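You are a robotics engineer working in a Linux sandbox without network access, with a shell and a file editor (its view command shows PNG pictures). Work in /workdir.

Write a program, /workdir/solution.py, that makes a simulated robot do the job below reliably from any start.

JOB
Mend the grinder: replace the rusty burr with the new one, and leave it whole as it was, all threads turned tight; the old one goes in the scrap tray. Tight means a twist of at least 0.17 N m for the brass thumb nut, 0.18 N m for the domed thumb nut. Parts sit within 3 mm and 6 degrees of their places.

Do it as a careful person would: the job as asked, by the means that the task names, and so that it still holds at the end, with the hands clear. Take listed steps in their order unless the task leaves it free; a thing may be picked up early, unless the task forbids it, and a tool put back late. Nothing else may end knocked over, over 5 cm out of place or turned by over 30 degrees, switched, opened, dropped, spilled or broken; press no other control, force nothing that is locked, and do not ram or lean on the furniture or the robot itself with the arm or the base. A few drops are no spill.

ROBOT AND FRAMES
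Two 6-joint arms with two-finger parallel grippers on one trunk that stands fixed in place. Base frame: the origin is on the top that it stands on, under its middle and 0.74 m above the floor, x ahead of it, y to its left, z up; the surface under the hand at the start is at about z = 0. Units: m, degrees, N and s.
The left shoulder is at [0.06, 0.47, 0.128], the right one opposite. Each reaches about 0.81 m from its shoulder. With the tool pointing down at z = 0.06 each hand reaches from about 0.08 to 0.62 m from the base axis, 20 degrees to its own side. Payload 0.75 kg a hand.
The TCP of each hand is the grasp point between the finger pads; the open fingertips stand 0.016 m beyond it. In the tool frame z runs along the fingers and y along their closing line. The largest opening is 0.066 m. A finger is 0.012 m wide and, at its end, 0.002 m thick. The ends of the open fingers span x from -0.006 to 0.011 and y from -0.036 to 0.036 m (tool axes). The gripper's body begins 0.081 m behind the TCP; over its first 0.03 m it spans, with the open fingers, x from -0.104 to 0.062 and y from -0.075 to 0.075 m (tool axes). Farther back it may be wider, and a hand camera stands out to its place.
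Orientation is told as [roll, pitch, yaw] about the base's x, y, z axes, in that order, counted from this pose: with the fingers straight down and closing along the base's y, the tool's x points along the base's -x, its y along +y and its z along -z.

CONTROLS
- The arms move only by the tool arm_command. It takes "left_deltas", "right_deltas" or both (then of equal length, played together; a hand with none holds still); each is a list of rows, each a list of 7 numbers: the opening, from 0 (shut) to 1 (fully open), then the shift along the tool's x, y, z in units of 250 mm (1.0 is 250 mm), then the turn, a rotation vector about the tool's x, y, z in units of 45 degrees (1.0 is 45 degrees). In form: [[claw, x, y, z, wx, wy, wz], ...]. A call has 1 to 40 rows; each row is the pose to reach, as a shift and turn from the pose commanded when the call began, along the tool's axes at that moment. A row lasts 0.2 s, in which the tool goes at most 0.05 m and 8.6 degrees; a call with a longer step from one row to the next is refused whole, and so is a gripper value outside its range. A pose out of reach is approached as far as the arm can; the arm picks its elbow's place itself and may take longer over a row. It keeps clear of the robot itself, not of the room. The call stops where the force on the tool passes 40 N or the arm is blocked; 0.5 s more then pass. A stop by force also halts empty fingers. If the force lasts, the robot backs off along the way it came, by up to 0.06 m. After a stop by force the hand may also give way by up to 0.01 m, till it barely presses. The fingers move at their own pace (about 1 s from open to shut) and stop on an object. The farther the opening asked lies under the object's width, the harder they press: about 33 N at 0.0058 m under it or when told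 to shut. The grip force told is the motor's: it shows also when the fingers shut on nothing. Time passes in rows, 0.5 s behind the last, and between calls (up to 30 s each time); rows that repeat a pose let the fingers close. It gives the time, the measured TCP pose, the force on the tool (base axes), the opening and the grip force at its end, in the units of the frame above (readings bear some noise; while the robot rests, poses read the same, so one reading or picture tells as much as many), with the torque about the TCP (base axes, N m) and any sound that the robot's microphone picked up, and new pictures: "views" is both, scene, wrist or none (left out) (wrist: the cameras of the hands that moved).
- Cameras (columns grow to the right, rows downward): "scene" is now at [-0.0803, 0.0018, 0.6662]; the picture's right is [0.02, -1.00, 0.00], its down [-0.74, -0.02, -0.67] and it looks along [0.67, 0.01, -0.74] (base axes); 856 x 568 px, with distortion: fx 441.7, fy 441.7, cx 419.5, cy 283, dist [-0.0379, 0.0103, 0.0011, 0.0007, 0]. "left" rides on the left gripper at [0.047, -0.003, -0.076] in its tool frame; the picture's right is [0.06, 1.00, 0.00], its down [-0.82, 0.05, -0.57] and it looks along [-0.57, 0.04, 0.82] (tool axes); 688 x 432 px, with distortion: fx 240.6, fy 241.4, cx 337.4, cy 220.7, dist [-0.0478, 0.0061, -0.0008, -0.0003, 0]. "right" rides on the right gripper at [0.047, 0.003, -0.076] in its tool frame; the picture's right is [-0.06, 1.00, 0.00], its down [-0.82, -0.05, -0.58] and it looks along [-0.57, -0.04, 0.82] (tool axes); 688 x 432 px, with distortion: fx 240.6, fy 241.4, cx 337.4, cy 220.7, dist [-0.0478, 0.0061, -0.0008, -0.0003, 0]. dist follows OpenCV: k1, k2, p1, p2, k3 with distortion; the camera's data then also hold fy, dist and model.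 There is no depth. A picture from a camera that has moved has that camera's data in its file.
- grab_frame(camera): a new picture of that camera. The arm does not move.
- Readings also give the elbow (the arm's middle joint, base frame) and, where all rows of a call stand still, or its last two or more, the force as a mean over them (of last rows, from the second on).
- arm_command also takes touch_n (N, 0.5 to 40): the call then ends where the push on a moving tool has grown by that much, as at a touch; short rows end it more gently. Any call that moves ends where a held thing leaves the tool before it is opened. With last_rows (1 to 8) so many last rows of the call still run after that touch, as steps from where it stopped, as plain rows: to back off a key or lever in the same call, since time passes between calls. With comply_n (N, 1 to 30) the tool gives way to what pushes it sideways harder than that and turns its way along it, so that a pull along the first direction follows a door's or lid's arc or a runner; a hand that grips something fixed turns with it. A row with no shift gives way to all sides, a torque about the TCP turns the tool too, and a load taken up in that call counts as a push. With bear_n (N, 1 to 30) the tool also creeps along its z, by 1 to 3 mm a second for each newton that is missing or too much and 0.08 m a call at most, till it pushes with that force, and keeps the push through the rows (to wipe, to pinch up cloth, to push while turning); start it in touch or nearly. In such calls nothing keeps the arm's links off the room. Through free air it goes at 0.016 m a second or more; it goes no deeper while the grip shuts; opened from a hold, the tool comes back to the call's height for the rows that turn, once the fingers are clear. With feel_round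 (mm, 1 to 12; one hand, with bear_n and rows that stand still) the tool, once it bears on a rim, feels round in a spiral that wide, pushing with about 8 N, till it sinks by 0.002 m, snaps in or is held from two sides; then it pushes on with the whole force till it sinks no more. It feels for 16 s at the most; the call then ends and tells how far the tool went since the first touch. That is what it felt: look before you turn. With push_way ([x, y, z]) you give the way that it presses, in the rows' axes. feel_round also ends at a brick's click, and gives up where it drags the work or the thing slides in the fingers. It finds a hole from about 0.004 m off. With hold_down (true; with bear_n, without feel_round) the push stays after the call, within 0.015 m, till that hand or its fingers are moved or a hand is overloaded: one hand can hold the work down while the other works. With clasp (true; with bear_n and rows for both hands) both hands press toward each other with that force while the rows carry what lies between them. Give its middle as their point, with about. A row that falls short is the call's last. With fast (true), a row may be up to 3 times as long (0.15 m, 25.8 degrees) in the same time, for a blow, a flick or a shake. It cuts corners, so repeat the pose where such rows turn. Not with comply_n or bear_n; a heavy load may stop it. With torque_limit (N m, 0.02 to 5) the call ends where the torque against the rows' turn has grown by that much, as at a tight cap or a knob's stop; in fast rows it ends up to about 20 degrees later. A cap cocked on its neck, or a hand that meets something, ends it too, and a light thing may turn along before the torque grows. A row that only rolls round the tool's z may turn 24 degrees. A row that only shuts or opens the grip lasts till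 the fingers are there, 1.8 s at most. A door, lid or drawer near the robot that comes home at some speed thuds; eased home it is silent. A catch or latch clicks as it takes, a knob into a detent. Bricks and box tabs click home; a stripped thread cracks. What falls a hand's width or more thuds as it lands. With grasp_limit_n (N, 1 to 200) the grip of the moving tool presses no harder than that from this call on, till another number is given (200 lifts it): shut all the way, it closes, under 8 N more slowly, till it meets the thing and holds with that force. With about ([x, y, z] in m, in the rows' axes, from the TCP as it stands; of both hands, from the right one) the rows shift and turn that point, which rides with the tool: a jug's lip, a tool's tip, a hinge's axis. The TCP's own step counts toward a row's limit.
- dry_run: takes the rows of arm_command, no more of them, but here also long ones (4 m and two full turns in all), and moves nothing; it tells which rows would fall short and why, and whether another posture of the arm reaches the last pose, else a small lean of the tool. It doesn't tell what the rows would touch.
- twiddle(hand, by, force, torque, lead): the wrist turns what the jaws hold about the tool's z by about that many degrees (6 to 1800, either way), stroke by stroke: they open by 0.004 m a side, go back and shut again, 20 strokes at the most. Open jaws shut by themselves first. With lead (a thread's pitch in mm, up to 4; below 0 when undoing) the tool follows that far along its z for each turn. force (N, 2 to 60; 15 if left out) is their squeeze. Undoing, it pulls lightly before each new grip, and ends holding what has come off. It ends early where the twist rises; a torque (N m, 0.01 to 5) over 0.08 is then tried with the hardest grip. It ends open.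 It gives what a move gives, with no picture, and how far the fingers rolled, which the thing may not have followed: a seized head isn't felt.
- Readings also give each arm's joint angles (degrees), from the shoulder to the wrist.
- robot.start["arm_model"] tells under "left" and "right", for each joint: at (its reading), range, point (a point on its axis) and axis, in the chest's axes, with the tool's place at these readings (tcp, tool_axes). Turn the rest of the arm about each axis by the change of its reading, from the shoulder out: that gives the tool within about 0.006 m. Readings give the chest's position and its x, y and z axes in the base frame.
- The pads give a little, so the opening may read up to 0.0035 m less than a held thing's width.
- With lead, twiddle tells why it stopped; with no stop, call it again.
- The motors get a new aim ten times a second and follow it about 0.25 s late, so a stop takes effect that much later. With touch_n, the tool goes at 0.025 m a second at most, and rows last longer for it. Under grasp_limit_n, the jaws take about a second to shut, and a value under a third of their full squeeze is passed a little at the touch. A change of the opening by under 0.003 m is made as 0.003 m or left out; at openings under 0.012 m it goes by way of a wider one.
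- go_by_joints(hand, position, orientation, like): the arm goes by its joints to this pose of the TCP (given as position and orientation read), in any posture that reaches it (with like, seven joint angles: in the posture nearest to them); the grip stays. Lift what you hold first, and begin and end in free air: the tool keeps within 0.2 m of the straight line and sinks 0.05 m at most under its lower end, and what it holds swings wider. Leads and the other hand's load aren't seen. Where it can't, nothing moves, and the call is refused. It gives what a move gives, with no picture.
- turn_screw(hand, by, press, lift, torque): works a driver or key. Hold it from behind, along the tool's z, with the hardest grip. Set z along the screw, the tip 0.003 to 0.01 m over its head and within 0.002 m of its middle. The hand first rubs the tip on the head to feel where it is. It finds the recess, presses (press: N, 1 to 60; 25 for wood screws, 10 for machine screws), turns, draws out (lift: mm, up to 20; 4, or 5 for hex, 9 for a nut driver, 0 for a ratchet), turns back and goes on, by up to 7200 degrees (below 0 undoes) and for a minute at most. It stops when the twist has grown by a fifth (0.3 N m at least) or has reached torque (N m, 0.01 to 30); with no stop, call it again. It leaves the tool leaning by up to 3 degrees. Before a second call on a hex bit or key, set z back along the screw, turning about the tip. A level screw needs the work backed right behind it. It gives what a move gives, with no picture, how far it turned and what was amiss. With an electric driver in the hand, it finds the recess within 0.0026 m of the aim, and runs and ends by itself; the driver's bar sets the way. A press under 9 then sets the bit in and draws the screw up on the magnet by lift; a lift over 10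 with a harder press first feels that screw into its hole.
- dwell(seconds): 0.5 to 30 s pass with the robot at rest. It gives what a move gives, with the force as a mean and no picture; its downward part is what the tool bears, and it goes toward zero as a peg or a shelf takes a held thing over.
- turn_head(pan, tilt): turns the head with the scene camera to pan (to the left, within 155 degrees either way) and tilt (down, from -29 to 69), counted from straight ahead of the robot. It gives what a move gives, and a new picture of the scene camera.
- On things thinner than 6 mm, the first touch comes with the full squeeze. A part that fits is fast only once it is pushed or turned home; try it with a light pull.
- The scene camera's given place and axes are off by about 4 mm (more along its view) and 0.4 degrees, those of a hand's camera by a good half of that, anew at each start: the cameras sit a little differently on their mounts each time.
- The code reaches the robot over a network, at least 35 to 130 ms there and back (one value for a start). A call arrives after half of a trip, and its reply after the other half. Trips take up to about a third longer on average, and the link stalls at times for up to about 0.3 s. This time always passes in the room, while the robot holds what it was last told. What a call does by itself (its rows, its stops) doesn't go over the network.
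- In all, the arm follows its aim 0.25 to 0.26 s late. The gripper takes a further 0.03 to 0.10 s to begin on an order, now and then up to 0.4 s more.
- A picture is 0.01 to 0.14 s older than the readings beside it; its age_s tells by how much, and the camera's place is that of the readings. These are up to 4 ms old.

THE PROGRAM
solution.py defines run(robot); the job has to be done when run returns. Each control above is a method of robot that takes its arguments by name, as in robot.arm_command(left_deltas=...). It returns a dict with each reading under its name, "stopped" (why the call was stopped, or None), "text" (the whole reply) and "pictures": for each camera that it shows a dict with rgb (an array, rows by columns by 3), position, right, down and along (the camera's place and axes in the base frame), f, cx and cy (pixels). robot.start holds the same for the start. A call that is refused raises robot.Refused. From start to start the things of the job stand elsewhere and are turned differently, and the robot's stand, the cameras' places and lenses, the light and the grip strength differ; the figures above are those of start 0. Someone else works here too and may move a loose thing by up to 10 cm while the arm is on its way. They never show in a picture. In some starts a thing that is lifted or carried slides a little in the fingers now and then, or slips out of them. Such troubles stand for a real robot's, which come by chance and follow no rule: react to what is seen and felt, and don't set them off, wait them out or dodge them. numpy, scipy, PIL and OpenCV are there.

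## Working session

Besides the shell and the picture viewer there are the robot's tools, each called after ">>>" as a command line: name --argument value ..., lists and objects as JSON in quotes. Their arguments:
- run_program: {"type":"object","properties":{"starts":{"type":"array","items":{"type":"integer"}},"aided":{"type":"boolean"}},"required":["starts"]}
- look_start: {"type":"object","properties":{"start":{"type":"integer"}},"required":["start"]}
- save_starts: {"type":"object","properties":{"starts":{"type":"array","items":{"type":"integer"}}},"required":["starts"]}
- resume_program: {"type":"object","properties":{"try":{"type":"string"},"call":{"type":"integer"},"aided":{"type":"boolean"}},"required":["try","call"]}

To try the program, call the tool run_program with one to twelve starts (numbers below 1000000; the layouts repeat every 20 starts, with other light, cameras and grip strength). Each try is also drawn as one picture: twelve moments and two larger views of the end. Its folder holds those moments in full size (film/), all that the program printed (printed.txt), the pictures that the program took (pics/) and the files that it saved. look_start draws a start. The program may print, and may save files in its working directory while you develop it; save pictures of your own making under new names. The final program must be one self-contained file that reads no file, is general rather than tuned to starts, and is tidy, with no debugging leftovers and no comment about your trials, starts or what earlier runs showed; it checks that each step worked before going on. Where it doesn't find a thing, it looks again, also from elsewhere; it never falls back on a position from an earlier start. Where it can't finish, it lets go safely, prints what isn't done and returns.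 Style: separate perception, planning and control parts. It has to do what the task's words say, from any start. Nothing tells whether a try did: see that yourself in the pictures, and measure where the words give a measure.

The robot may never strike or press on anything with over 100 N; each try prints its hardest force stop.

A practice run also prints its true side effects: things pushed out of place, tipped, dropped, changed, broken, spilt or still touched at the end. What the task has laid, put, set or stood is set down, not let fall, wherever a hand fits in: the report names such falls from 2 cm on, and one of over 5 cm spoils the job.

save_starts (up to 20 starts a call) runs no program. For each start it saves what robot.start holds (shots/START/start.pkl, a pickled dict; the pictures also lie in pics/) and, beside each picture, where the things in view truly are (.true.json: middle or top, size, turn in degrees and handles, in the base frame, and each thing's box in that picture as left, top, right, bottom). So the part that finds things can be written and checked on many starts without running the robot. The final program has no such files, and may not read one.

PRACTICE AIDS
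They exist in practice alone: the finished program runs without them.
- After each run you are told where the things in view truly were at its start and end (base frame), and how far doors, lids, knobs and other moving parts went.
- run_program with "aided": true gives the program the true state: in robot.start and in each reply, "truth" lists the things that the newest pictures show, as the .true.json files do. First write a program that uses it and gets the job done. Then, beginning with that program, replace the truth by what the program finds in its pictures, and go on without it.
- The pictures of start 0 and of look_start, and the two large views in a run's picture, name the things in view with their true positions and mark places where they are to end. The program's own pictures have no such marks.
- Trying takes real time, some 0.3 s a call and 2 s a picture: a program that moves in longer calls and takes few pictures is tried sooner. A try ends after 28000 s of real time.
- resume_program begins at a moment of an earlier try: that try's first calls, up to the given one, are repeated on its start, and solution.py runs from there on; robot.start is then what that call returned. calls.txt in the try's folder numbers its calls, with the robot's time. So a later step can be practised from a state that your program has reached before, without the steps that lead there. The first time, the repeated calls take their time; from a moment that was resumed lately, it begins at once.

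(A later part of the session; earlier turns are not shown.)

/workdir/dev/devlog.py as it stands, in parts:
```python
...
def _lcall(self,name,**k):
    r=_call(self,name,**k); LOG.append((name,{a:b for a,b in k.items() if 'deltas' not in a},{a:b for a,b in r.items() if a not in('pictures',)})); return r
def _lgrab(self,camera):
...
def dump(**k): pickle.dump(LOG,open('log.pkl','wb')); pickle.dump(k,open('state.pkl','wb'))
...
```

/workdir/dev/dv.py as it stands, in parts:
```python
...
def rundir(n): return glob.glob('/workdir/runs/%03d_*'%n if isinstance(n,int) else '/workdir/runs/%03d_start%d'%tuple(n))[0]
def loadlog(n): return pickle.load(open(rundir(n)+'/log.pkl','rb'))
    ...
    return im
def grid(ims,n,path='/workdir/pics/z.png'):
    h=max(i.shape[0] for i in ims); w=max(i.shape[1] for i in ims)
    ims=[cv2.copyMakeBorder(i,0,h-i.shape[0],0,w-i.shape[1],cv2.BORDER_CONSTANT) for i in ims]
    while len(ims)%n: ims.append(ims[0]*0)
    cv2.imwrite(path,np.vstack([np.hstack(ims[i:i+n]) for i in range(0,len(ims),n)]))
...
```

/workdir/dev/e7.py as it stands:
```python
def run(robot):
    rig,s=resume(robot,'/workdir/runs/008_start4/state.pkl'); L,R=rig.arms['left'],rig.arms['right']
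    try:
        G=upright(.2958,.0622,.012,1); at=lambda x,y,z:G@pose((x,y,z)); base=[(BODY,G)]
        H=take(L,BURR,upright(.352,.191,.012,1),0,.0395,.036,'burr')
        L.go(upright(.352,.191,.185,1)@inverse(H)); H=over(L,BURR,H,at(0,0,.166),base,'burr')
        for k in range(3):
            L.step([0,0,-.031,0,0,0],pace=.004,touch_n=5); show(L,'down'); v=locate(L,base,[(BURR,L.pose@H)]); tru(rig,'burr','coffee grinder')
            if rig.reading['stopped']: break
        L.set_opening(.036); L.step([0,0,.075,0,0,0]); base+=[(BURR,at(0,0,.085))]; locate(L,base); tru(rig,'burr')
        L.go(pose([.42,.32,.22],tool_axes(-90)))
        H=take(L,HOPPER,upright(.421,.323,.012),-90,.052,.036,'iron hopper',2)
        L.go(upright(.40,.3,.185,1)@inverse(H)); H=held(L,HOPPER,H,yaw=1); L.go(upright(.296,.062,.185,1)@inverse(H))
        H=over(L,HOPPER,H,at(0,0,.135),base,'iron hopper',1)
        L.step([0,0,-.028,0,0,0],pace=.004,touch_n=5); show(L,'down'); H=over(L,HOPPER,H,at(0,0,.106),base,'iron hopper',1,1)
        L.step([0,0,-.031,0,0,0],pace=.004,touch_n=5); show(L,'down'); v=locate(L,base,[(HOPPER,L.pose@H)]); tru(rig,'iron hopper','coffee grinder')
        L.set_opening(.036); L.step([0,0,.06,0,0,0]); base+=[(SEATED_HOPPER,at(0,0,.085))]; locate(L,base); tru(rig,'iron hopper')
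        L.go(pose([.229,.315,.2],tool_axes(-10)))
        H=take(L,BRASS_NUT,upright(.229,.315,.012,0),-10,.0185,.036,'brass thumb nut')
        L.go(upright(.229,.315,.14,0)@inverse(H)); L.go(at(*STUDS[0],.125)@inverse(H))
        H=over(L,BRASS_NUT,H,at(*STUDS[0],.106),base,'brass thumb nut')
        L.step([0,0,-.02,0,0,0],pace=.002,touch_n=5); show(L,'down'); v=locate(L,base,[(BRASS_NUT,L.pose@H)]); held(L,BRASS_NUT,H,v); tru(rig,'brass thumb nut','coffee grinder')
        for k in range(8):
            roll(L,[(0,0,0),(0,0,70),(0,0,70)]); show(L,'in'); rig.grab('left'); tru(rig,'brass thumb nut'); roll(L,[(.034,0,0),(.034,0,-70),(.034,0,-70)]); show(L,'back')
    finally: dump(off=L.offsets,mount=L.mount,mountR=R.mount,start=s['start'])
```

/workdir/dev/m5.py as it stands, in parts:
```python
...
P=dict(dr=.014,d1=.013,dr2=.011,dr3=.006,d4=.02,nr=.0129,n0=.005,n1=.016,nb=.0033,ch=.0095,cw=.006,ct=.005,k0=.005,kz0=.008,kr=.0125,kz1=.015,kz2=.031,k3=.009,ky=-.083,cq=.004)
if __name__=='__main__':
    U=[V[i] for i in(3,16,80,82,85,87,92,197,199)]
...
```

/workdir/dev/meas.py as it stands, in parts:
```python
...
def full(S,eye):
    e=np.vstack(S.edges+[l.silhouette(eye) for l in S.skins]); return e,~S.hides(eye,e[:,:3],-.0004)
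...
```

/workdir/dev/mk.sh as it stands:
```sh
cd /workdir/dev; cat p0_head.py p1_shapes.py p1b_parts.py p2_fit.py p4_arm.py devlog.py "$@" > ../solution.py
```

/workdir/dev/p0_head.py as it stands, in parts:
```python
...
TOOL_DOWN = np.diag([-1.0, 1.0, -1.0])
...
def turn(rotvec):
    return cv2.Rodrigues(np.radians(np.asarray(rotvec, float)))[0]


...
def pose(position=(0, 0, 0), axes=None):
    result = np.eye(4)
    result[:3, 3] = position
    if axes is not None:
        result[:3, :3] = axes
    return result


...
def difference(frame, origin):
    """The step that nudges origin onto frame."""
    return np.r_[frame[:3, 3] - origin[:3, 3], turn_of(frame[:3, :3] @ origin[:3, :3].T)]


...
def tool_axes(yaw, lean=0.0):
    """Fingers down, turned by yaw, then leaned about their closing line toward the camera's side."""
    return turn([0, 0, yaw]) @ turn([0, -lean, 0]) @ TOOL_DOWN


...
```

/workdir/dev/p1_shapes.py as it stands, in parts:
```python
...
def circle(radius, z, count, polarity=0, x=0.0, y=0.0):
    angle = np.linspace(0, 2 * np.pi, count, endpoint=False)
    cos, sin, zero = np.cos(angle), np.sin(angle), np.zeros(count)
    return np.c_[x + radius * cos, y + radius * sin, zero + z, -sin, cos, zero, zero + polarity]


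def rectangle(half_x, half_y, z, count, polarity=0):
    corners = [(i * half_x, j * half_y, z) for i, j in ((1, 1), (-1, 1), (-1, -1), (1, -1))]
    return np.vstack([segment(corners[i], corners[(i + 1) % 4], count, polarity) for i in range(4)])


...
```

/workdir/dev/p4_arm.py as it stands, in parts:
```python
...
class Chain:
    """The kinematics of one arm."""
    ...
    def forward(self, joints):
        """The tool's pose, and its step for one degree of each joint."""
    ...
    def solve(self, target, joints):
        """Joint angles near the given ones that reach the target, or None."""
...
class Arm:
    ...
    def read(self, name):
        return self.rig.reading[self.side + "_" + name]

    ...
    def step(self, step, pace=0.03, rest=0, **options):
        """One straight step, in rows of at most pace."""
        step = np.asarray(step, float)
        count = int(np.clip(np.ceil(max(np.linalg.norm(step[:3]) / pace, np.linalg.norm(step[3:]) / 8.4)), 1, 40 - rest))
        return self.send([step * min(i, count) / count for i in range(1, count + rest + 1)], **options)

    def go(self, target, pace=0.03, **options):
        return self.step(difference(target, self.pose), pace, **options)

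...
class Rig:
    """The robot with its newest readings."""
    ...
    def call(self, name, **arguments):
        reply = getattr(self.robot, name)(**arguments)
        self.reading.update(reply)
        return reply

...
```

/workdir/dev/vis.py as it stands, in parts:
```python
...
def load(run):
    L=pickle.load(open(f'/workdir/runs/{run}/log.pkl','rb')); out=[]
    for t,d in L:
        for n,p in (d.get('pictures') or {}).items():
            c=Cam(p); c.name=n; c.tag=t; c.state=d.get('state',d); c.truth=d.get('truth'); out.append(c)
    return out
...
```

>>> resume_program --try "008_start4" --call 404 --aided true

```text
start 4: the program ran to its end; ended at 718 s after 146 calls; force stops 0; side effects: none; picture: runs/009_start4/film.png
truly, at the start (base frame, m): grounds drawer middle [0.271, 0.06, 0.045], turned -90.0 degrees; burr middle [0.352, 0.191, 0.03], turned -55.0 degrees; iron hopper middle [0.295, 0.06, 0.124], turned -90.0 degrees; crank middle [0.295, 0.017, 0.169], turned -90.0 degrees; brass thumb nut middle [0.238, 0.117, 0.109], turned -90.0 degrees; brass thumb nut middle [0.352, 0.003, 0.109], turned -90.0 degrees; domed thumb nut middle [0.295, 0.06, 0.173], turned -90.0 degrees; rusty burr middle [0.295, 0.06, 0.115], turned -90.0 degrees; scrap top [0.28, -0.365, 0.004], turned -90.0 degrees; coffee grinder middle [0.295, 0.06, 0.092], turned -90.0 degrees; grinder parts board middle [0.355, 0.06, 0.006], turned -90.0 degrees; scrap tray middle [0.28, -0.365, 0.011], turned -90.0 degrees; grinder leaflet middle [0.644, 0.061, 0.133], turned -92.0 degrees
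truly, at the end (base frame, m): 
0.5, -3.1, 4.3] T [0.07, 0.01, 0.02] w 0.0232 32.8 None
    true brass thumb nut [0.235, 0.114, 0.119] -129.0 1 [0.11, 0.127]
    true brass thumb nut [0.225, 0.363, 0.02] -14.0 0 [0.012, 0.028]
125 back t 686.9 [236.5, 116.3, 127.8] [-1.0, 0.4, -9.5] F [1.1, -1.5, 0.4] T [0.13, 0.08, -0.02] w 0.0344 0.0 None
126 in t 689.0 [230.7, 111.8, 130.4] [-1.8, -0.7, -79.9] F [-1.5, -0.8, 6.0] T [-0.18, 0.03, 0.01] w 0.0158 32.7 None
    true brass thumb nut [0.229, 0.108, 0.114] 111.0 72 [0.095, 0.132]
    true brass thumb nut [0.225, 0.363, 0.02] -14.0 0 [0.012, 0.028]
128 back t 691.7 [237.2, 115.4, 130.2] [-1.2, 0.0, -9.6] F [-0.3, -1.0, 1.5] T [0.0, 0.04, -0.04] w 0.0338 0.3 None
129 in t 693.6 [229.6, 111.5, 130.5] [-1.7, -0.6, -79.7] F [-4.2, -0.6, 8.3] T [-0.03, 0.07, 0.06] w 0.0158 32.8 None
    true brass thumb nut [0.228, 0.109, 0.113] 110.0 71 [0.095, 0.132]
    true brass thumb nut [0.225, 0.363, 0.02] -14.0 0 [0.012, 0.028]
131 back t 696.7 [237.2, 115.8, 130.3] [-1.3, 0.1, -9.8] F [-0.4, 1.2, -0.1] T [-0.07, -0.1, -0.03] w 0.0338 0.1 None
132 in t 698.6 [237.7, 116.1, 130.3] [-1.1, -0.8, -78.9] F [0.8, -1.4, 0.7] T [0.04, 0.08, 0.01] w 0.0 26.3 None
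    true brass thumb nut [0.009, 0.06, 0.013] 153.0 150 [-0.002, 0.028]
    true brass thumb nut [0.225, 0.363, 0.02] -14.0 0 [0.012, 0.028]
134 back t 700.7 [237.5, 116.3, 129.9] [-1.1, 0.0, -9.3] F [-0.3, 0.1, 0.6] T [0.03, 0.02, -0.01] w 0.0341 0.0 None
135 in t 702.9 [237.7, 116.5, 129.8] [-0.9, -0.7, -78.9] F [1.3, -1.3, 1.1] T [-0.05, 0.01, 0.0] w 0.0 25.9 None
    true brass thumb nut [0.009, 0.06, 0.013] 153.0 152 [-0.002, 0.028]
    true brass thumb nut [0.225, 0.363, 0.02] -14.0 0 [0.012, 0.028]
137 back t 704.9 [237.4, 116.7, 129.8] [-1.0, 0.0, -9.3] F [-0.4, 1.2, -0.7] T [-0.16, -0.04, 0.01] w 0.0341 0.0 None
138 in t 707.3 [237.6, 116.3, 129.8] [-1.0, -0.8, -78.9] F [1.1, -2.0, 1.6] T [-0.04, 0.04, -0.01] w 0.0 25.9 None
140 back t 709.5 [237.6, 116.4, 129.5] [-1.1, -0.1, -9.4] F [0.0, 0.8, 0.1] T [-0.08, -0.04, -0.05] w 0.0341 0.1 None
141 in t 711.9 [237.3, 115.7, 129.7] [-1.2, -0.8, -78.9] F [-0.2, 0.5, 0.6] T [-0.07, 0.0, 0.06] w 0.0 26.3 None
143 back t 714.0 [237.3, 116.2, 129.5] [-1.2, 0.0, -9.5] F [1.0, -0.3, -0.3] T [-0.04, 0.01, -0.01] w 0.0341 0.0 None
144 in t 716.0 [238.0, 116.6, 129.5] [-0.9, -0.7, -78.8] F [0.9, -1.4, 1.0] T [-0.01, 0.04, -0.02] w 0.0 25.4 None
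146 back t 718.1 [237.5, 117.0, 129.1] [-1.0, 0.1, -9.3] F [-1.6, 3.0, 0.0] T [-0.09, -0.03, -0.03] w 0.0341 0.0 None
```

```bash
cd /workdir/dev; head -n 105 ../runs/009_start4/printed.txt | grep -v "0.225, 0.363" | cut -c1-190
```

```text
  see [352.9, 190.8, 12.2] 1.0 0.41 39
  see [353.1, 190.6, 12.7] 1.0 0.43 41
  see [353.1, 190.4, 12.9] 1.0 0.44 41
    true burr [0.352, 0.191, 0.03] -55.0 0 [0.012, 0.047]
19 grip t 597.7 [352.5, 190.9, 52.4] [-0.0, 0.0, 0.0] F [-0.9, -0.6, 0.2] T [0.04, 0.05, -0.03] w 0.0208 33.4 None
  held [-0.7, -0.3, 38.6] at [353.1, 190.6, 13.8] [-0.3, 0.1, 1.0] 0.53 34 sd [0.3, 0.3, 0.8] [0.54, 0.63, 0.01]
  held [0.3, -0.1, 39.8] at [347.9, 194.5, 30.2] [1.1, 1.4, 1.0] 0.63 41 sd [0.3, 0.3, 0.5] [0.49, 0.52, 0.01]
    true burr [0.347, 0.196, 0.03] -43.0 3 [0.012, 0.049]
  loc [-0.1, 0.6, 0.3] [0.1, 0.05, -0.15] 0.97 140 sd [0.5, 0.4, 0.3]
  held [-0.7, -0.0, 39.6] at [293.6, 65.1, 177.4] [0.5, 0.4, 0.6] 0.22 5 sd [0.4, 0.3, 1.8] [1.62, 1.38, 0.01]
    true burr [0.346, 0.197, 0.03] -43.0 0 [0.012, 0.047]
   part at [295.9, 62.2, 176.8]
  loc [-0.0, 0.2, -0.2] [0.01, 0.08, -0.01] 0.98 134 sd [0.4, 0.4, 0.2]
  held [-0.5, -1.1, 39.9] at [295.6, 61.3, 176.4] [0.3, -0.2, 0.9] 0.17 4 sd [0.9, 0.8, 1.9] [1.61, 1.68, 0.01]
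    true burr [0.346, 0.197, 0.03] -43.0 0 [0.012, 0.047]
   part at [296.1, 61.6, 178.7]
47 down t 620.6 [295.7, 62.6, 188.4] [-0.8, -0.1, 0.1] F [4.2, -6.4, 2.1] T [0.15, 0.02, -0.01] w 0.0 25.4 None
  loc [-0.2, -0.1, -0.1] [-0.06, 0.05, 0.03] 0.98 104 sd [0.3, 0.3, 0.2]
    true burr [0.346, 0.197, 0.03] -43.0 0 [0.012, 0.047]
    true coffee grinder [0.296, 0.062, 0.092] -89.0 0 [0.012, 0.172]
49 down t 622.0 [295.4, 62.6, 188.0] [-1.7, -0.5, 0.1] F [-0.8, 1.0, 0.4] T [-0.12, -0.14, -0.02] w 0.0 26.3 stopped in row 4 (left hand): the force on the tool changed by as much as was ask
  loc [0.1, 0.1, -0.0] [-0.01, 0.0, 0.01] 0.99 104 sd [0.3, 0.3, 0.2]
    true burr [0.346, 0.197, 0.03] -43.0 0 [0.012, 0.047]
    true coffee grinder [0.296, 0.062, 0.092] -89.0 0 [0.012, 0.172]
  loc [0.5, 0.4, 0.3] [-0.02, -0.02, 0.02] 0.71 212 sd [0.5, 0.5, 0.2]
    true burr [0.346, 0.197, 0.03] -43.0 0 [0.012, 0.047]
  see [421.6, 321.8, 14.2] 0.3 0.79 155
  see [421.7, 322.0, 14.4] 0.3 0.62 97
  see [421.9, 322.0, 14.6] 0.5 0.57 85
    true iron hopper [0.421, 0.323, 0.039] -90.0 0 [0.012, 0.066]
67 grip t 636.7 [422.1, 322.5, 66.6] [0.1, -0.1, -89.8] F [1.7, -0.2, 3.8] T [0.02, 0.33, 0.01] w 0.0201 33.1 None
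  held [-0.7, 0.1, 52.1] at [422.3, 321.8, 14.5] [-0.2, -0.2, 0.7] 0.6 80 sd [0.1, 0.1, 0.1] [0.17, 0.1, 0.1]
  held [-1.2, 0.4, 52.1] at [413.4, 325.2, 24.9] [0.3, 1.8, 0.4] 0.58 79 sd [0.1, 0.1, 0.1] [0.15, 0.1, 0.11]
    true iron hopper [0.413, 0.327, 0.05] -90.0 2 [0.02, 0.079]
  held [-1.1, 0.4, 52.0] at [401.3, 299.6, 183.8] [-0.1, 0.4, 0.5] 0.59 80 sd [0.1, 0.1, 0.1] [0.19, 0.1, 0.1]
  loc [0.1, -0.0, -0.0] [-0.04, 0.06, 0.02] 0.39 27 sd [0.6, 0.8, 1.4]
  held [-1.0, 0.3, 51.9] at [299.0, 59.8, 153.6] [-0.6, -0.9, 1.7] 0.72 98 sd [0.1, 0.1, 0.1] [0.12, 0.09, 0.1]
    true iron hopper [0.298, 0.06, 0.179] -88.0 1 [0.15, 0.208]
   part at [295.5, 61.9, 147.9]
  loc [-2.0, -1.8, -1.3] [-0.02, 0.16, -0.25] 0.31 21 sd [0.7, 0.6, 1.2]
  held [-1.0, 0.3, 52.0] at [295.5, 61.9, 147.8] [0.1, 0.1, 0.8] 0.74 102 sd [0.1, 0.1, 0.1] [0.13, 0.1, 0.11]
    true iron hopper [0.295, 0.062, 0.173] -89.0 0 [0.146, 0.201]
   part at [295.5, 61.9, 147.8]
84 down t 651.5 [296.8, 60.4, 175.7] [0.3, 0.8, -89.1] F [1.8, -1.7, -4.0] T [0.13, 0.1, 0.0] w 0.0201 33.1 None
  loc [-0.1, -0.3, -0.2] [-0.02, -0.0, -0.08] 0.63 39 sd [0.5, 0.4, 0.7]
  held [-1.0, 0.2, 52.0] at [294.9, 62.5, 114.1] [0.1, 0.4, 0.6] 0.69 95 sd [0.1, 0.1, 0.1] [0.16, 0.11, 0.15]
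    true iron hopper [0.295, 0.063, 0.14] -89.0 0 [0.113, 0.167]
   part at [295.5, 62.9, 117.3]
92 down t 657.8 [295.6, 62.7, 167.4] [0.6, 1.5, -88.7] F [-2.4, 3.0, -6.6] T [-0.12, -0.09, 0.01] w 0.0201 33.2 stopped in row 3 (left hand): the force on the tool changed by as much as was 
  loc [-0.2, 0.1, -0.0] [0.02, 0.02, -0.02] 0.58 35 sd [0.5, 0.4, 0.6]
    true iron hopper [0.295, 0.063, 0.141] -89.0 0 [0.114, 0.169]
    true coffee grinder [0.296, 0.062, 0.092] -89.0 0 [0.012, 0.172]
  loc [-0.5, 1.2, 0.1] [-0.33, -0.29, 0.11] 0.84 278 sd [0.2, 0.3, 0.2]
    true iron hopper [0.296, 0.062, 0.124] -89.0 0 [0.097, 0.151]
  see [227.1, 317.8, 12.0] -0.0 0.94 68
  see [226.6, 318.2, 11.9] -0.0 0.89 64
  see [226.7, 318.3, 12.5] -0.0 0.86 62
    true brass thumb nut [0.229, 0.315, 0.02] -61.0 0 [0.012, 0.028]
107 grip t 669.6 [225.9, 319.0, 29.1] [0.1, 0.0, -10.4] F [-0.4, -0.6, 2.7] T [-0.05, -0.01, -0.01] w 0.0232 32.7 None
  held [-0.7, -0.2, 16.8] at [226.6, 318.7, 12.4] [0.1, -0.5, 0.0] 0.86 36 sd [0.3, 0.3, 0.4] [1.44, 0.88, 0.01]
  held [-0.9, -0.1, 16.8] at [223.7, 321.8, 36.1] [0.8, 0.5, -0.0] 0.83 35 sd [0.3, 0.3, 0.4] [1.42, 0.81, 0.01]
    true brass thumb nut [0.226, 0.319, 0.045] -61.0 1 [0.036, 0.053]
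  loc [0.7, -2.4, -0.2] [-0.17, 0.54, -0.2] 0.92 117 sd [0.1, 0.1, 0.2]
  held [-0.9, -0.2, 16.6] at [239.7, 113.4, 122.3] [-0.4, -0.1, 0.5] 0.81 34 sd [0.3, 0.3, 0.4] [1.43, 0.87, 0.01]
    true brass thumb nut [0.24, 0.113, 0.129] -60.0 0 [0.121, 0.137]
   part at [238.2, 117.9, 118.4]
  loc [-0.1, 0.1, 0.3] [0.03, 0.04, -0.07] 0.92 113 sd [0.1, 0.2, 0.2]
  held [-0.8, -0.2, 16.5] at [238.0, 118.1, 118.7] [0.0, 0.0, 1.0] 0.83 35 sd [0.3, 0.3, 0.4] [1.4, 0.84, 0.01]
    true brass thumb nut [0.238, 0.117, 0.126] -59.0 0 [0.118, 0.134]
   part at [238.0, 118.1, 118.7]
121 down t 682.5 [238.0, 116.3, 128.3] [-1.2, 0.1, -9.3] F [0.5, -0.5, 2.1] T [-0.16, -0.11, -0.01] w 0.0232 33.0 stopped in row 10 (left hand): the force on the tool changed by as much as w
  loc [-0.1, -0.3, -0.3] [0.06, 0.03, -0.04] 0.89 108 sd [0.1, 0.2, 0.1]
  held [-0.7, -0.2, 16.5] at [238.6, 115.4, 111.6] [-1.0, -0.5, 1.0] 0.83 35 sd [0.3, 0.3, 0.4] [1.46, 0.9, 0.01]
    true brass thumb nut [0.239, 0.115, 0.119] -59.0 1 [0.11, 0.127]
    true coffee grinder [0.296, 0.062, 0.092] -89.0 0 [0.012, 0.172]
123 in t 684.2 [235.2, 115.6, 127.8] [-1.2, -0.1, -79.5] F [0.5, -3.1, 4.3] T [0.07, 0.01, 0.02] w 0.0232 32.8 None
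    true brass thumb nut [0.235, 0.114, 0.119] -129.0 1 [0.11, 0.127]
125 back t 686.9 [236.5, 116.3, 127.8] [-1.0, 0.4, -9.5] F [1.1, -1.5, 0.4] T [0.13, 0.08, -0.02] w 0.0344 0.0 None
126 in t 689.0 [230.7, 111.8, 130.4] [-1.8, -0.7, -79.9] F [-1.5, -0.8, 6.0] T [-0.18, 0.03, 0.01] w 0.0158 32.7 None
    true brass thumb nut [0.229, 0.108, 0.114] 111.0 72 [0.095, 0.132]
128 back t 691.7 [237.2, 115.4, 130.2] [-1.2, 0.0, -9.6] F [-0.3, -1.0, 1.5] T [0.0, 0.04, -0.04] w 0.0338 0.3 None
129 in t 693.6 [229.6, 111.5, 130.5] [-1.7, -0.6, -79.7] F [-4.2, -0.6, 8.3] T [-0.03, 0.07, 0.06] w 0.0158 32.8 None
    true brass thumb nut [0.228, 0.109, 0.113] 110.0 71 [0.095, 0.132]
131 back t 696.7 [237.2, 115.8, 130.3] [-1.3, 0.1, -9.8] F [-0.4, 1.2, -0.1] T [-0.07, -0.1, -0.03] w 0.0338 0.1 None
132 in t 698.6 [237.7, 116.1, 130.3] [-1.1, -0.8, -78.9] F [0.8, -1.4, 0.7] T [0.04, 0.08, 0.01] w 0.0 26.3 None
    true brass thumb nut [0.009, 0.06, 0.013] 153.0 150 [-0.002, 0.028]
134 back t 700.7 [237.5, 116.3, 129.9] [-1.1, 0.0, -9.3] F [-0.3, 0.1, 0.6] T [0.03, 0.02, -0.01] w 0.0341 0.0 None
135 in t 702.9 [237.7, 116.5, 129.8] [-0.9, -0.7, -78.9] F [1.3, -1.3, 1.1] T [-0.05, 0.01, 0.0] w 0.0 25.9 None
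    true brass thumb nut [0.009, 0.06, 0.013] 153.0 152 [-0.002, 0.028]
137 back t 704.9 [237.4, 116.7, 129.8] [-1.0, 0.0, -9.3] F [-0.4, 1.2, -0.7] T [-0.16, -0.04, 0.01] w 0.0341 0.0 None
138 in t 707.3 [237.6, 116.3, 129.8] [-1.0, -0.8, -78.9] F [1.1, -2.0, 1.6] T [-0.04, 0.04, -0.01] w 0.0 25.9 None
140 back t 709.5 [237.6, 116.4, 129.5] [-1.1, -0.1, -9.4] F [0.0, 0.8, 0.1] T [-0.08, -0.04, -0.05] w 0.0341 0.1 None
141 in t 711.9 [237.3, 115.7, 129.7] [-1.2, -0.8, -78.9] F [-0.2, 0.5, 0.6] T [-0.07, 0.0, 0.06] w 0.0 26.3 None
143 back t 714.0 [237.3, 116.2, 129.5] [-1.2, 0.0, -9.5] F [1.0, -0.3, -0.3] T [-0.04, 0.01, -0.01] w 0.0341 0.0 None
144 in t 716.0 [238.0, 116.6, 129.5] [-0.9, -0.7, -78.8] F [0.9, -1.4, 1.0] T [-0.01, 0.04, -0.02] w 0.0 25.4 None
```

```bash
cd /workdir/dev; cat e4.py; cat kin.py | head -30; python -c "
from dv import *
L=loadlog(9)
for i in range(17,28):
    a,b,d=L[i]
    if a!='grab': print(i+1,a,b,d['t'],d['left_position'],d['left_grip_width'],d['left_grip_force'],d['stopped'])
    else: print(i+1,'grab',d['picture'].get('age_s'),[(t['centre'],t['tilt']) for t in d['truth'] if t['name']=='burr'])
print(L[20][2]['text'])
"; head -c 600 ../runs/006_start24/printed.txt; ls ../runs/006_start24
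```

```text
def run(robot):
    rig=Rig(robot); L,R=rig.arms['left'],rig.arms['right']
    rng=np.random.default_rng(int(robot.start['pictures']['scene']['f']*10)); out=[]
    try:
        R.go(pose([.3,-.4,.3],tool_axes(0)))
        L.go(pose([.295,.06,.25],tool_axes(0)))
        for rep in range(3):
          for strat in 'ABCD':
            T=pose(np.array([.295,.06,.225])+rng.uniform(-1,1,3)*[.015,.015,.01],tool_axes(0)); L.go(T); errs=[difference(T,L.pose)]
            prev=np.zeros(6)
            for it in range(6):
                m=difference(T,L.pose); J=L.chain.forward(L.joints)[1]
                if strat=='A': L.step(m*.6)
                if strat=='B': L.step(m*1.0)
                if strat=='C':
                    amp=J@np.array([.35,1.5,-.8,.3,.5,.3])
                    L.send([m*(1 if it==0 else .8)+amp*k for k in (1,-.85,.7,-.55,.4,-.25,.1,0)])
                if strat=='D':
                    amp=J@np.array([.35,1.5,-.8,.3,.5,.3])
                    L.send([m*(1 if it==0 else .8)+amp*k for k in (1,1,-.7,-.7,.45,.45,-.2,-.2,0)])
                errs.append(difference(T,L.pose))
            out.append((strat,np.array(errs)))
    finally: dump(out=out)
from vis import *
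class Kin:
    def __init__(s,start,h):
        m=start['arm_model'][h]; s.idx=[i for i in range(7) if np.linalg.norm(m['axis'][i])>.5]
        C=np.array(start['chest axes']).T; o=np.array(start['chest position'])
        s.at=np.array(m['at'])[s.idx]; s.pt=np.array(m['point'])[s.idx]@C.T+o; s.ax=np.array(m['axis'])[s.idx]@C.T; s.ax/=np.linalg.norm(s.ax,axis=1)[:,None]
        s.tcp=C@m['tcp']+o; s.R=ortho(C@np.array(m['tool_axes']).T)
    def fk(s,q):
        R=np.eye(3); t=np.zeros(3); pts=[];axs=[]
        for i in range(6):
            pts.append(R@s.pt[i]+t); axs.append(R@s.ax[i])
            Q=Rot.from_rotvec(s.ax[i]*np.radians(q[i]-s.at[i])).as_matrix(); t=t+R@(s.pt[i]-Q@s.pt[i]); R=R@Q
        p=R@s.tcp+t; axs=np.array(axs)
        return p,R@s.R,np.vstack([np.cross(axs,p-np.array(pts)).T,axs.T])
    def ik(s,p,R,q):
        q=np.array(q,float)
        for i in range(8):
            a,B,J=s.fk(q); q+=np.degrees(np.linalg.solve(J,np.r_[p-a,Rot.from_matrix(R@B.T).as_rotvec()]))
        return q
18 grab 0.019 [([0.352, 0.191, 0.03], 0)]
19 arm_command {} 597.7 [0.3523, 0.1939, 0.0505] 0.0208 33.4 None
20 grab 0.041 [([0.353, 0.192, 0.03], 0)]
21 arm_command {} 599.0 [0.349, 0.1969, 0.0682] 0.0214 1.2 None
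22 grab 0.043 [([0.347, 0.196, 0.03], 3)]
23 arm_command {} 600.3 [0.3502, 0.1962, 0.0876] 0.0 25.7 stopped in row 1 (left hand): the held thing left the tool; the commanded pose is now the measured one
24 arm_command {} 602.3 [0.2945, 0.0668, 0.2146] 0.0 25.9 None
25 grab 0.05 [([0.346, 0.197, 0.03], 0)]
26 arm_command {} 603.5 [0.2951, 0.0657, 0.2155] 0.0 26.4 None
27 arm_command {} 604.3 [0.296, 0.0645, 0.215] 0.0 25.8 None
28 arm_command {} 605.1 [0.296, 0.0645, 0.215] 0.0 26.2 None
t: 599.0
left_position: [0.349, 0.1969, 0.0682]
left_orientation: [1.7, 1.8, -1.3]
left_wrist_force: [-0.1, -0.3, -4.2]
left_ft_torque: [-0.13, -0.1, -0.01]
left_grip_width: 0.0214
left_grip_force: 1.2
left_joint angles: [43.4, 15.5, 0.0, 100.8, 0.0, 66.1, 42.1]
left_elbow: [0.1601, 0.375, 0.401]
right_position: [0.3005, -0.4026, 0.2994]
right_orientation: [0.6, 0.5, 0.0]
right_wrist_force: [1.1, 0.2, 1.6]
right_ft_torque: [-0.09, 0.1, -0.02]
right_grip_width: 0.066
right_grip_force: 0.0
right_joint angles: [15.1, -19.0, 0.0, 96.0, 0.8, 103.4, 15.2]
right_elbow: [0.02, -0.4808, 0.4309]
left joints allow a turn about the tool's z of: [210.0, -130.0]
chest position: [-0.0001, -0.0, 0.1279]
chest axes: [[1.0, 0.0, 0.0], [0.0, 1.0, 0.0], [0.0, 0.0, 1.0]]
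head pan, tilt: [-3.5, 52.3]
calls.txt
film
film.png
log.pkl
pics
printed.txt
solution.py
state.pkl
```

```bash
cd /workdir/dev; sed -i "s/{a:b for a,b in k.items() if 'deltas' not in a}/k/" devlog.py; cat > e8.py <<'E'
def run(robot):
    rig=Rig(robot); rng=np.random.default_rng(1)
    try:
        L,R=rig.arms['left'],rig.arms['right']
        R.go(pose([.3,-.4,.3],tool_axes(0)))
        L.go(pose([.27,.1,.27],tool_axes(-45)))
        for rep in range(2):
            for k in (-1,1):
                for i in range(8): L.step([0,0,k*.003,0,0,0])
        for i in range(70):
            J=L.chain.forward(L.joints)[1]; d=rng.normal(size=6)*rng.choice([.15,.4,1.0]); m=difference(pose([.27,.1,.25],tool_axes(-45)),L.pose)
            L.step(J@d+.15*m,rest=int(rng.integers(0,2))*2)
        for pace in (.03,.005,.002):
            for k in (-1,1): L.step([0,0,k*.025,0,0,0],pace=pace)
        for i in range(5): rig.call('dwell',seconds=.5)
        for i in range(8): L.step(np.zeros(6))
    finally: dump(start=robot.start)
E
sh mk.sh e8.py
```

```text
(no output)
```

>>> run_program --starts '[4,25]'

```text
start 4: the program ran to its end; ended at 120 s after 123 calls; force stops 0; side effects: none; picture: runs/010_start4/film.png
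truly, at the start (base frame, m): grounds drawer middle [0.271, 0.06, 0.045], turned -90.0 degrees; burr middle [0.352, 0.191, 0.03], turned -55.0 degrees; iron hopper middle [0.295, 0.06, 0.124], turned -90.0 degrees; crank middle [0.295, 0.017, 0.169], turned -90.0 degrees; brass thumb nut middle [0.238, 0.117, 0.109], turned -90.0 degrees; brass thumb nut middle [0.352, 0.003, 0.109], turned -90.0 degrees; domed thumb nut middle [0.295, 0.06, 0.173], turned -90.0 degrees; rusty burr middle [0.295, 0.06, 0.115], turned -90.0 degrees; scrap top [0.28, -0.365, 0.004], turned -90.0 degrees; coffee grinder middle [0.295, 0.06, 0.092], turned -90.0 degrees; grinder parts board middle [0.355, 0.06, 0.006], turned -90.0 degrees; scrap tray middle [0.28, -0.365, 0.011], turned -90.0 degrees; grinder leaflet middle [0.644, 0.061, 0.133], turned -92.0 degrees
truly, at the end (base frame, m): grounds drawer middle [0.271, 0.06, 0.045], turned -90.0 degrees; burr middle [0.352, 0.191, 0.03], turned -55.0 degrees; iron hopper middle [0.295, 0.06, 0.124], turned -90.0 degrees; crank middle [0.295, 0.017, 0.169], turned -90.0 degrees; brass thumb nut middle [0.238, 0.117, 0.109], turned -90.0 degrees; brass thumb nut middle [0.352, 0.003, 0.109], turned -90.0 degrees; domed thumb nut middle [0.295, 0.06, 0.173], turned -90.0 degrees; rusty burr middle [0.295, 0.06, 0.115], turned -90.0 degrees; scrap top [0.28, -0.365, 0.004], turned -90.0 degrees; coffee grinder middle [0.295, 0.06, 0.092], turned -90.0 degrees; grinder parts board middle [0.355, 0.06, 0.006], turned -90.0 degrees; scrap tray middle [0.28, -0.365, 0.011], turned -90.0 degrees; grinder leaflet middle [0.644, 0.061, 0.133], turned -92.0 degrees

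start 25: the program ran to its end; ended at 124 s after 123 calls; force stops 0; side effects: none; picture: runs/010_start25/film.png
truly, at the start (base frame, m): grounds drawer middle [0.271, 0.06, 0.045], turned -90.0 degrees; burr middle [0.261, 0.228, 0.03], turned -107.0 degrees; iron hopper middle [0.295, 0.06, 0.124], turned -90.0 degrees; crank middle [0.295, 0.017, 0.169], turned -90.0 degrees; brass thumb nut middle [0.238, 0.117, 0.109], turned -90.0 degrees; brass thumb nut middle [0.352, 0.003, 0.109], turned -90.0 degrees; domed thumb nut middle [0.295, 0.06, 0.173], turned -90.0 degrees; rusty burr middle [0.295, 0.06, 0.115], turned -90.0 degrees; scrap top [0.28, -0.365, 0.004], turned -90.0 degrees; coffee grinder middle [0.295, 0.06, 0.092], turned -90.0 degrees; grinder parts board middle [0.355, 0.06, 0.006], turned -90.0 degrees; scrap tray middle [0.28, -0.365, 0.011], turned -90.0 degrees
truly, at the end (base frame, m): grounds drawer middle [0.271, 0.06, 0.045], turned -90.0 degrees; burr middle [0.261, 0.228, 0.03], turned -107.0 degrees; iron hopper middle [0.295, 0.06, 0.124], turned -90.0 degrees; crank middle [0.295, 0.017, 0.169], turned -90.0 degrees; brass thumb nut middle [0.238, 0.117, 0.109], turned -90.0 degrees; brass thumb nut middle [0.352, 0.003, 0.109], turned -90.0 degrees; domed thumb nut middle [0.295, 0.06, 0.173], turned -90.0 degrees; rusty burr middle [0.295, 0.06, 0.115], turned -90.0 degrees; scrap top [0.28, -0.365, 0.004], turned -90.0 degrees; coffee grinder middle [0.295, 0.06, 0.092], turned -90.0 degrees; grinder parts board middle [0.355, 0.06, 0.006], turned -90.0 degrees; scrap tray middle [0.28, -0.365, 0.011], turned -90.0 degrees; grinder leaflet middle [0.676, 0.1, 0.133], turned -90.0 degrees
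```

```bash
cd /workdir/dev; cat > sid.py <<'E'
from dv import *
import matplotlib; matplotlib.use('Agg'); import matplotlib.pyplot as plt
def track(run,side='left'):
    L=loadlog(run); s=pickle.load(open(rundir(run)+'/state.pkl','rb'))['start']; ch=Chain(s,side)
    rp=lambda d:pose(d[side+'_position'],Rotation.from_euler('xyz',d[side+'_orientation'],degrees=True).as_matrix()@TOOL_DOWN)
    C=rp(s); q=np.array(s[side+'_joint angles'])[ch.used]; out=[]
    for a,b,d in L:
        if a=='grab': continue
        if side+'_deltas' in b:
            r=np.array(b[side+'_deltas'][-1]); C=C@pose(r[1:4]*.25,turn(r[4:]*45))
        q=np.array(d[side+'_joint angles'])[ch.used]
        out.append((ch.solve(C,q),ch.solve(rp(d),q),q,C,rp(d)))
    return out,ch
if __name__=='__main__':
    fig,ax=plt.subplots(6,2,figsize=(20,15))
    for c,run in enumerate(((10,4),(10,25))):
        o,ch=track(run); qc=np.array([x[0] for x in o])[1:]; qm=np.array([x[1] for x in o])[1:]
        for j in range(6): ax[j,c].plot(qc[:,j],'.-'); ax[j,c].plot(qm[:,j],'.-'); ax[j,c].grid()
    plt.tight_layout(); plt.savefig('/workdir/pics/z.png',dpi=90)
E
python sid.py
```

```text
Traceback (most recent call last):
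  File "/workdir/dev/sid.py", line 2, in <module>
    import matplotlib; matplotlib.use('Agg'); import matplotlib.pyplot as plt
    ^^^^^^^^^^^^^^^^^
ModuleNotFoundError: No module named 'matplotlib'
```

View /workdir/pics/z.png

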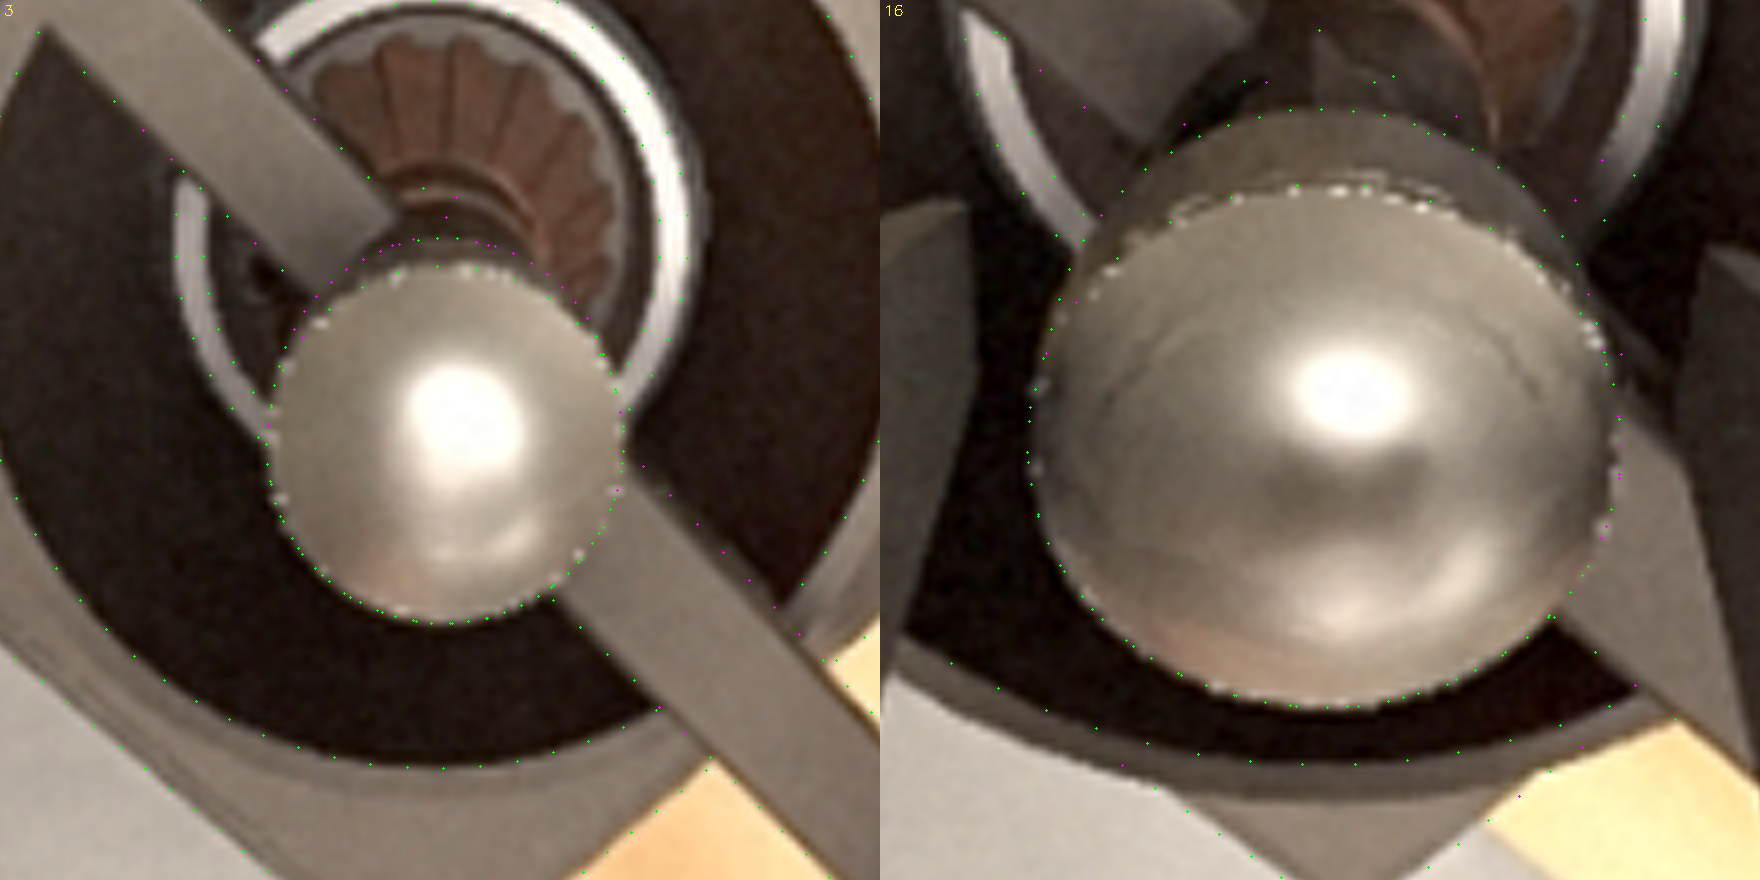

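```bash
cd /workdir/dev; cat >> dv.py <<'E'
def plot(ys,x=None,w=950,h=230,title='',dots=False):
    im=np.full((h,w,3),255,np.uint8); lo=min(np.nanmin(y) for y in ys); hi=max(np.nanmax(y) for y in ys)+1e-9
    for y,col in zip(ys,[(200,0,0),(0,0,220),(0,150,0),(0,140,200),(150,0,150),(0,0,0)]):
        xx=np.arange(len(y)) if x is None else np.asarray(x); P=np.c_[45+(xx-xx.min())/(np.ptp(xx)+1e-9)*(w-55),h-10-(np.asarray(y)-lo)/(hi-lo)*(h-20)].astype(np.int32)
        if not dots: cv2.polylines(im,[P],False,col,1,cv2.LINE_AA)
        for p in P: cv2.circle(im,tuple(int(a) for a in p),2,col,-1)
    cv2.putText(im,'%.2f'%hi,(0,14),0,.4,0); cv2.putText(im,'%.2f'%lo,(0,h-6),0,.4,0); cv2.putText(im,title+(' x %.2f..%.2f'%(xx.min(),xx.max()) if x is not None else ''),(60,14),0,.45,0); cv2.rectangle(im,(0,0),(w-1,h-1),(180,180,180))
    return im
E
python - <<'E'
s=open('sid.py').read(); s=s.replace("import matplotlib; matplotlib.use('Agg'); import matplotlib.pyplot as plt\n",""); s=s[:s.index("if __name__")]+'''if __name__=='__main__':
    o,ch=track((10,4)); qc=np.array([x[0] for x in o])[1:]; qm=np.array([x[1] for x in o])[1:]
    grid([p for j in range(6) for p in (plot([qc[:,j],qm[:,j]],title='j%d'%j,w=1200),plot([(qc-qm)[1:,j]],np.diff(qm[:,j]),title='e vs dq',dots=True,w=600))],2)
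'''
open('sid.py','w').write(s)
E
python sid.py
```

```text
(no output)
```

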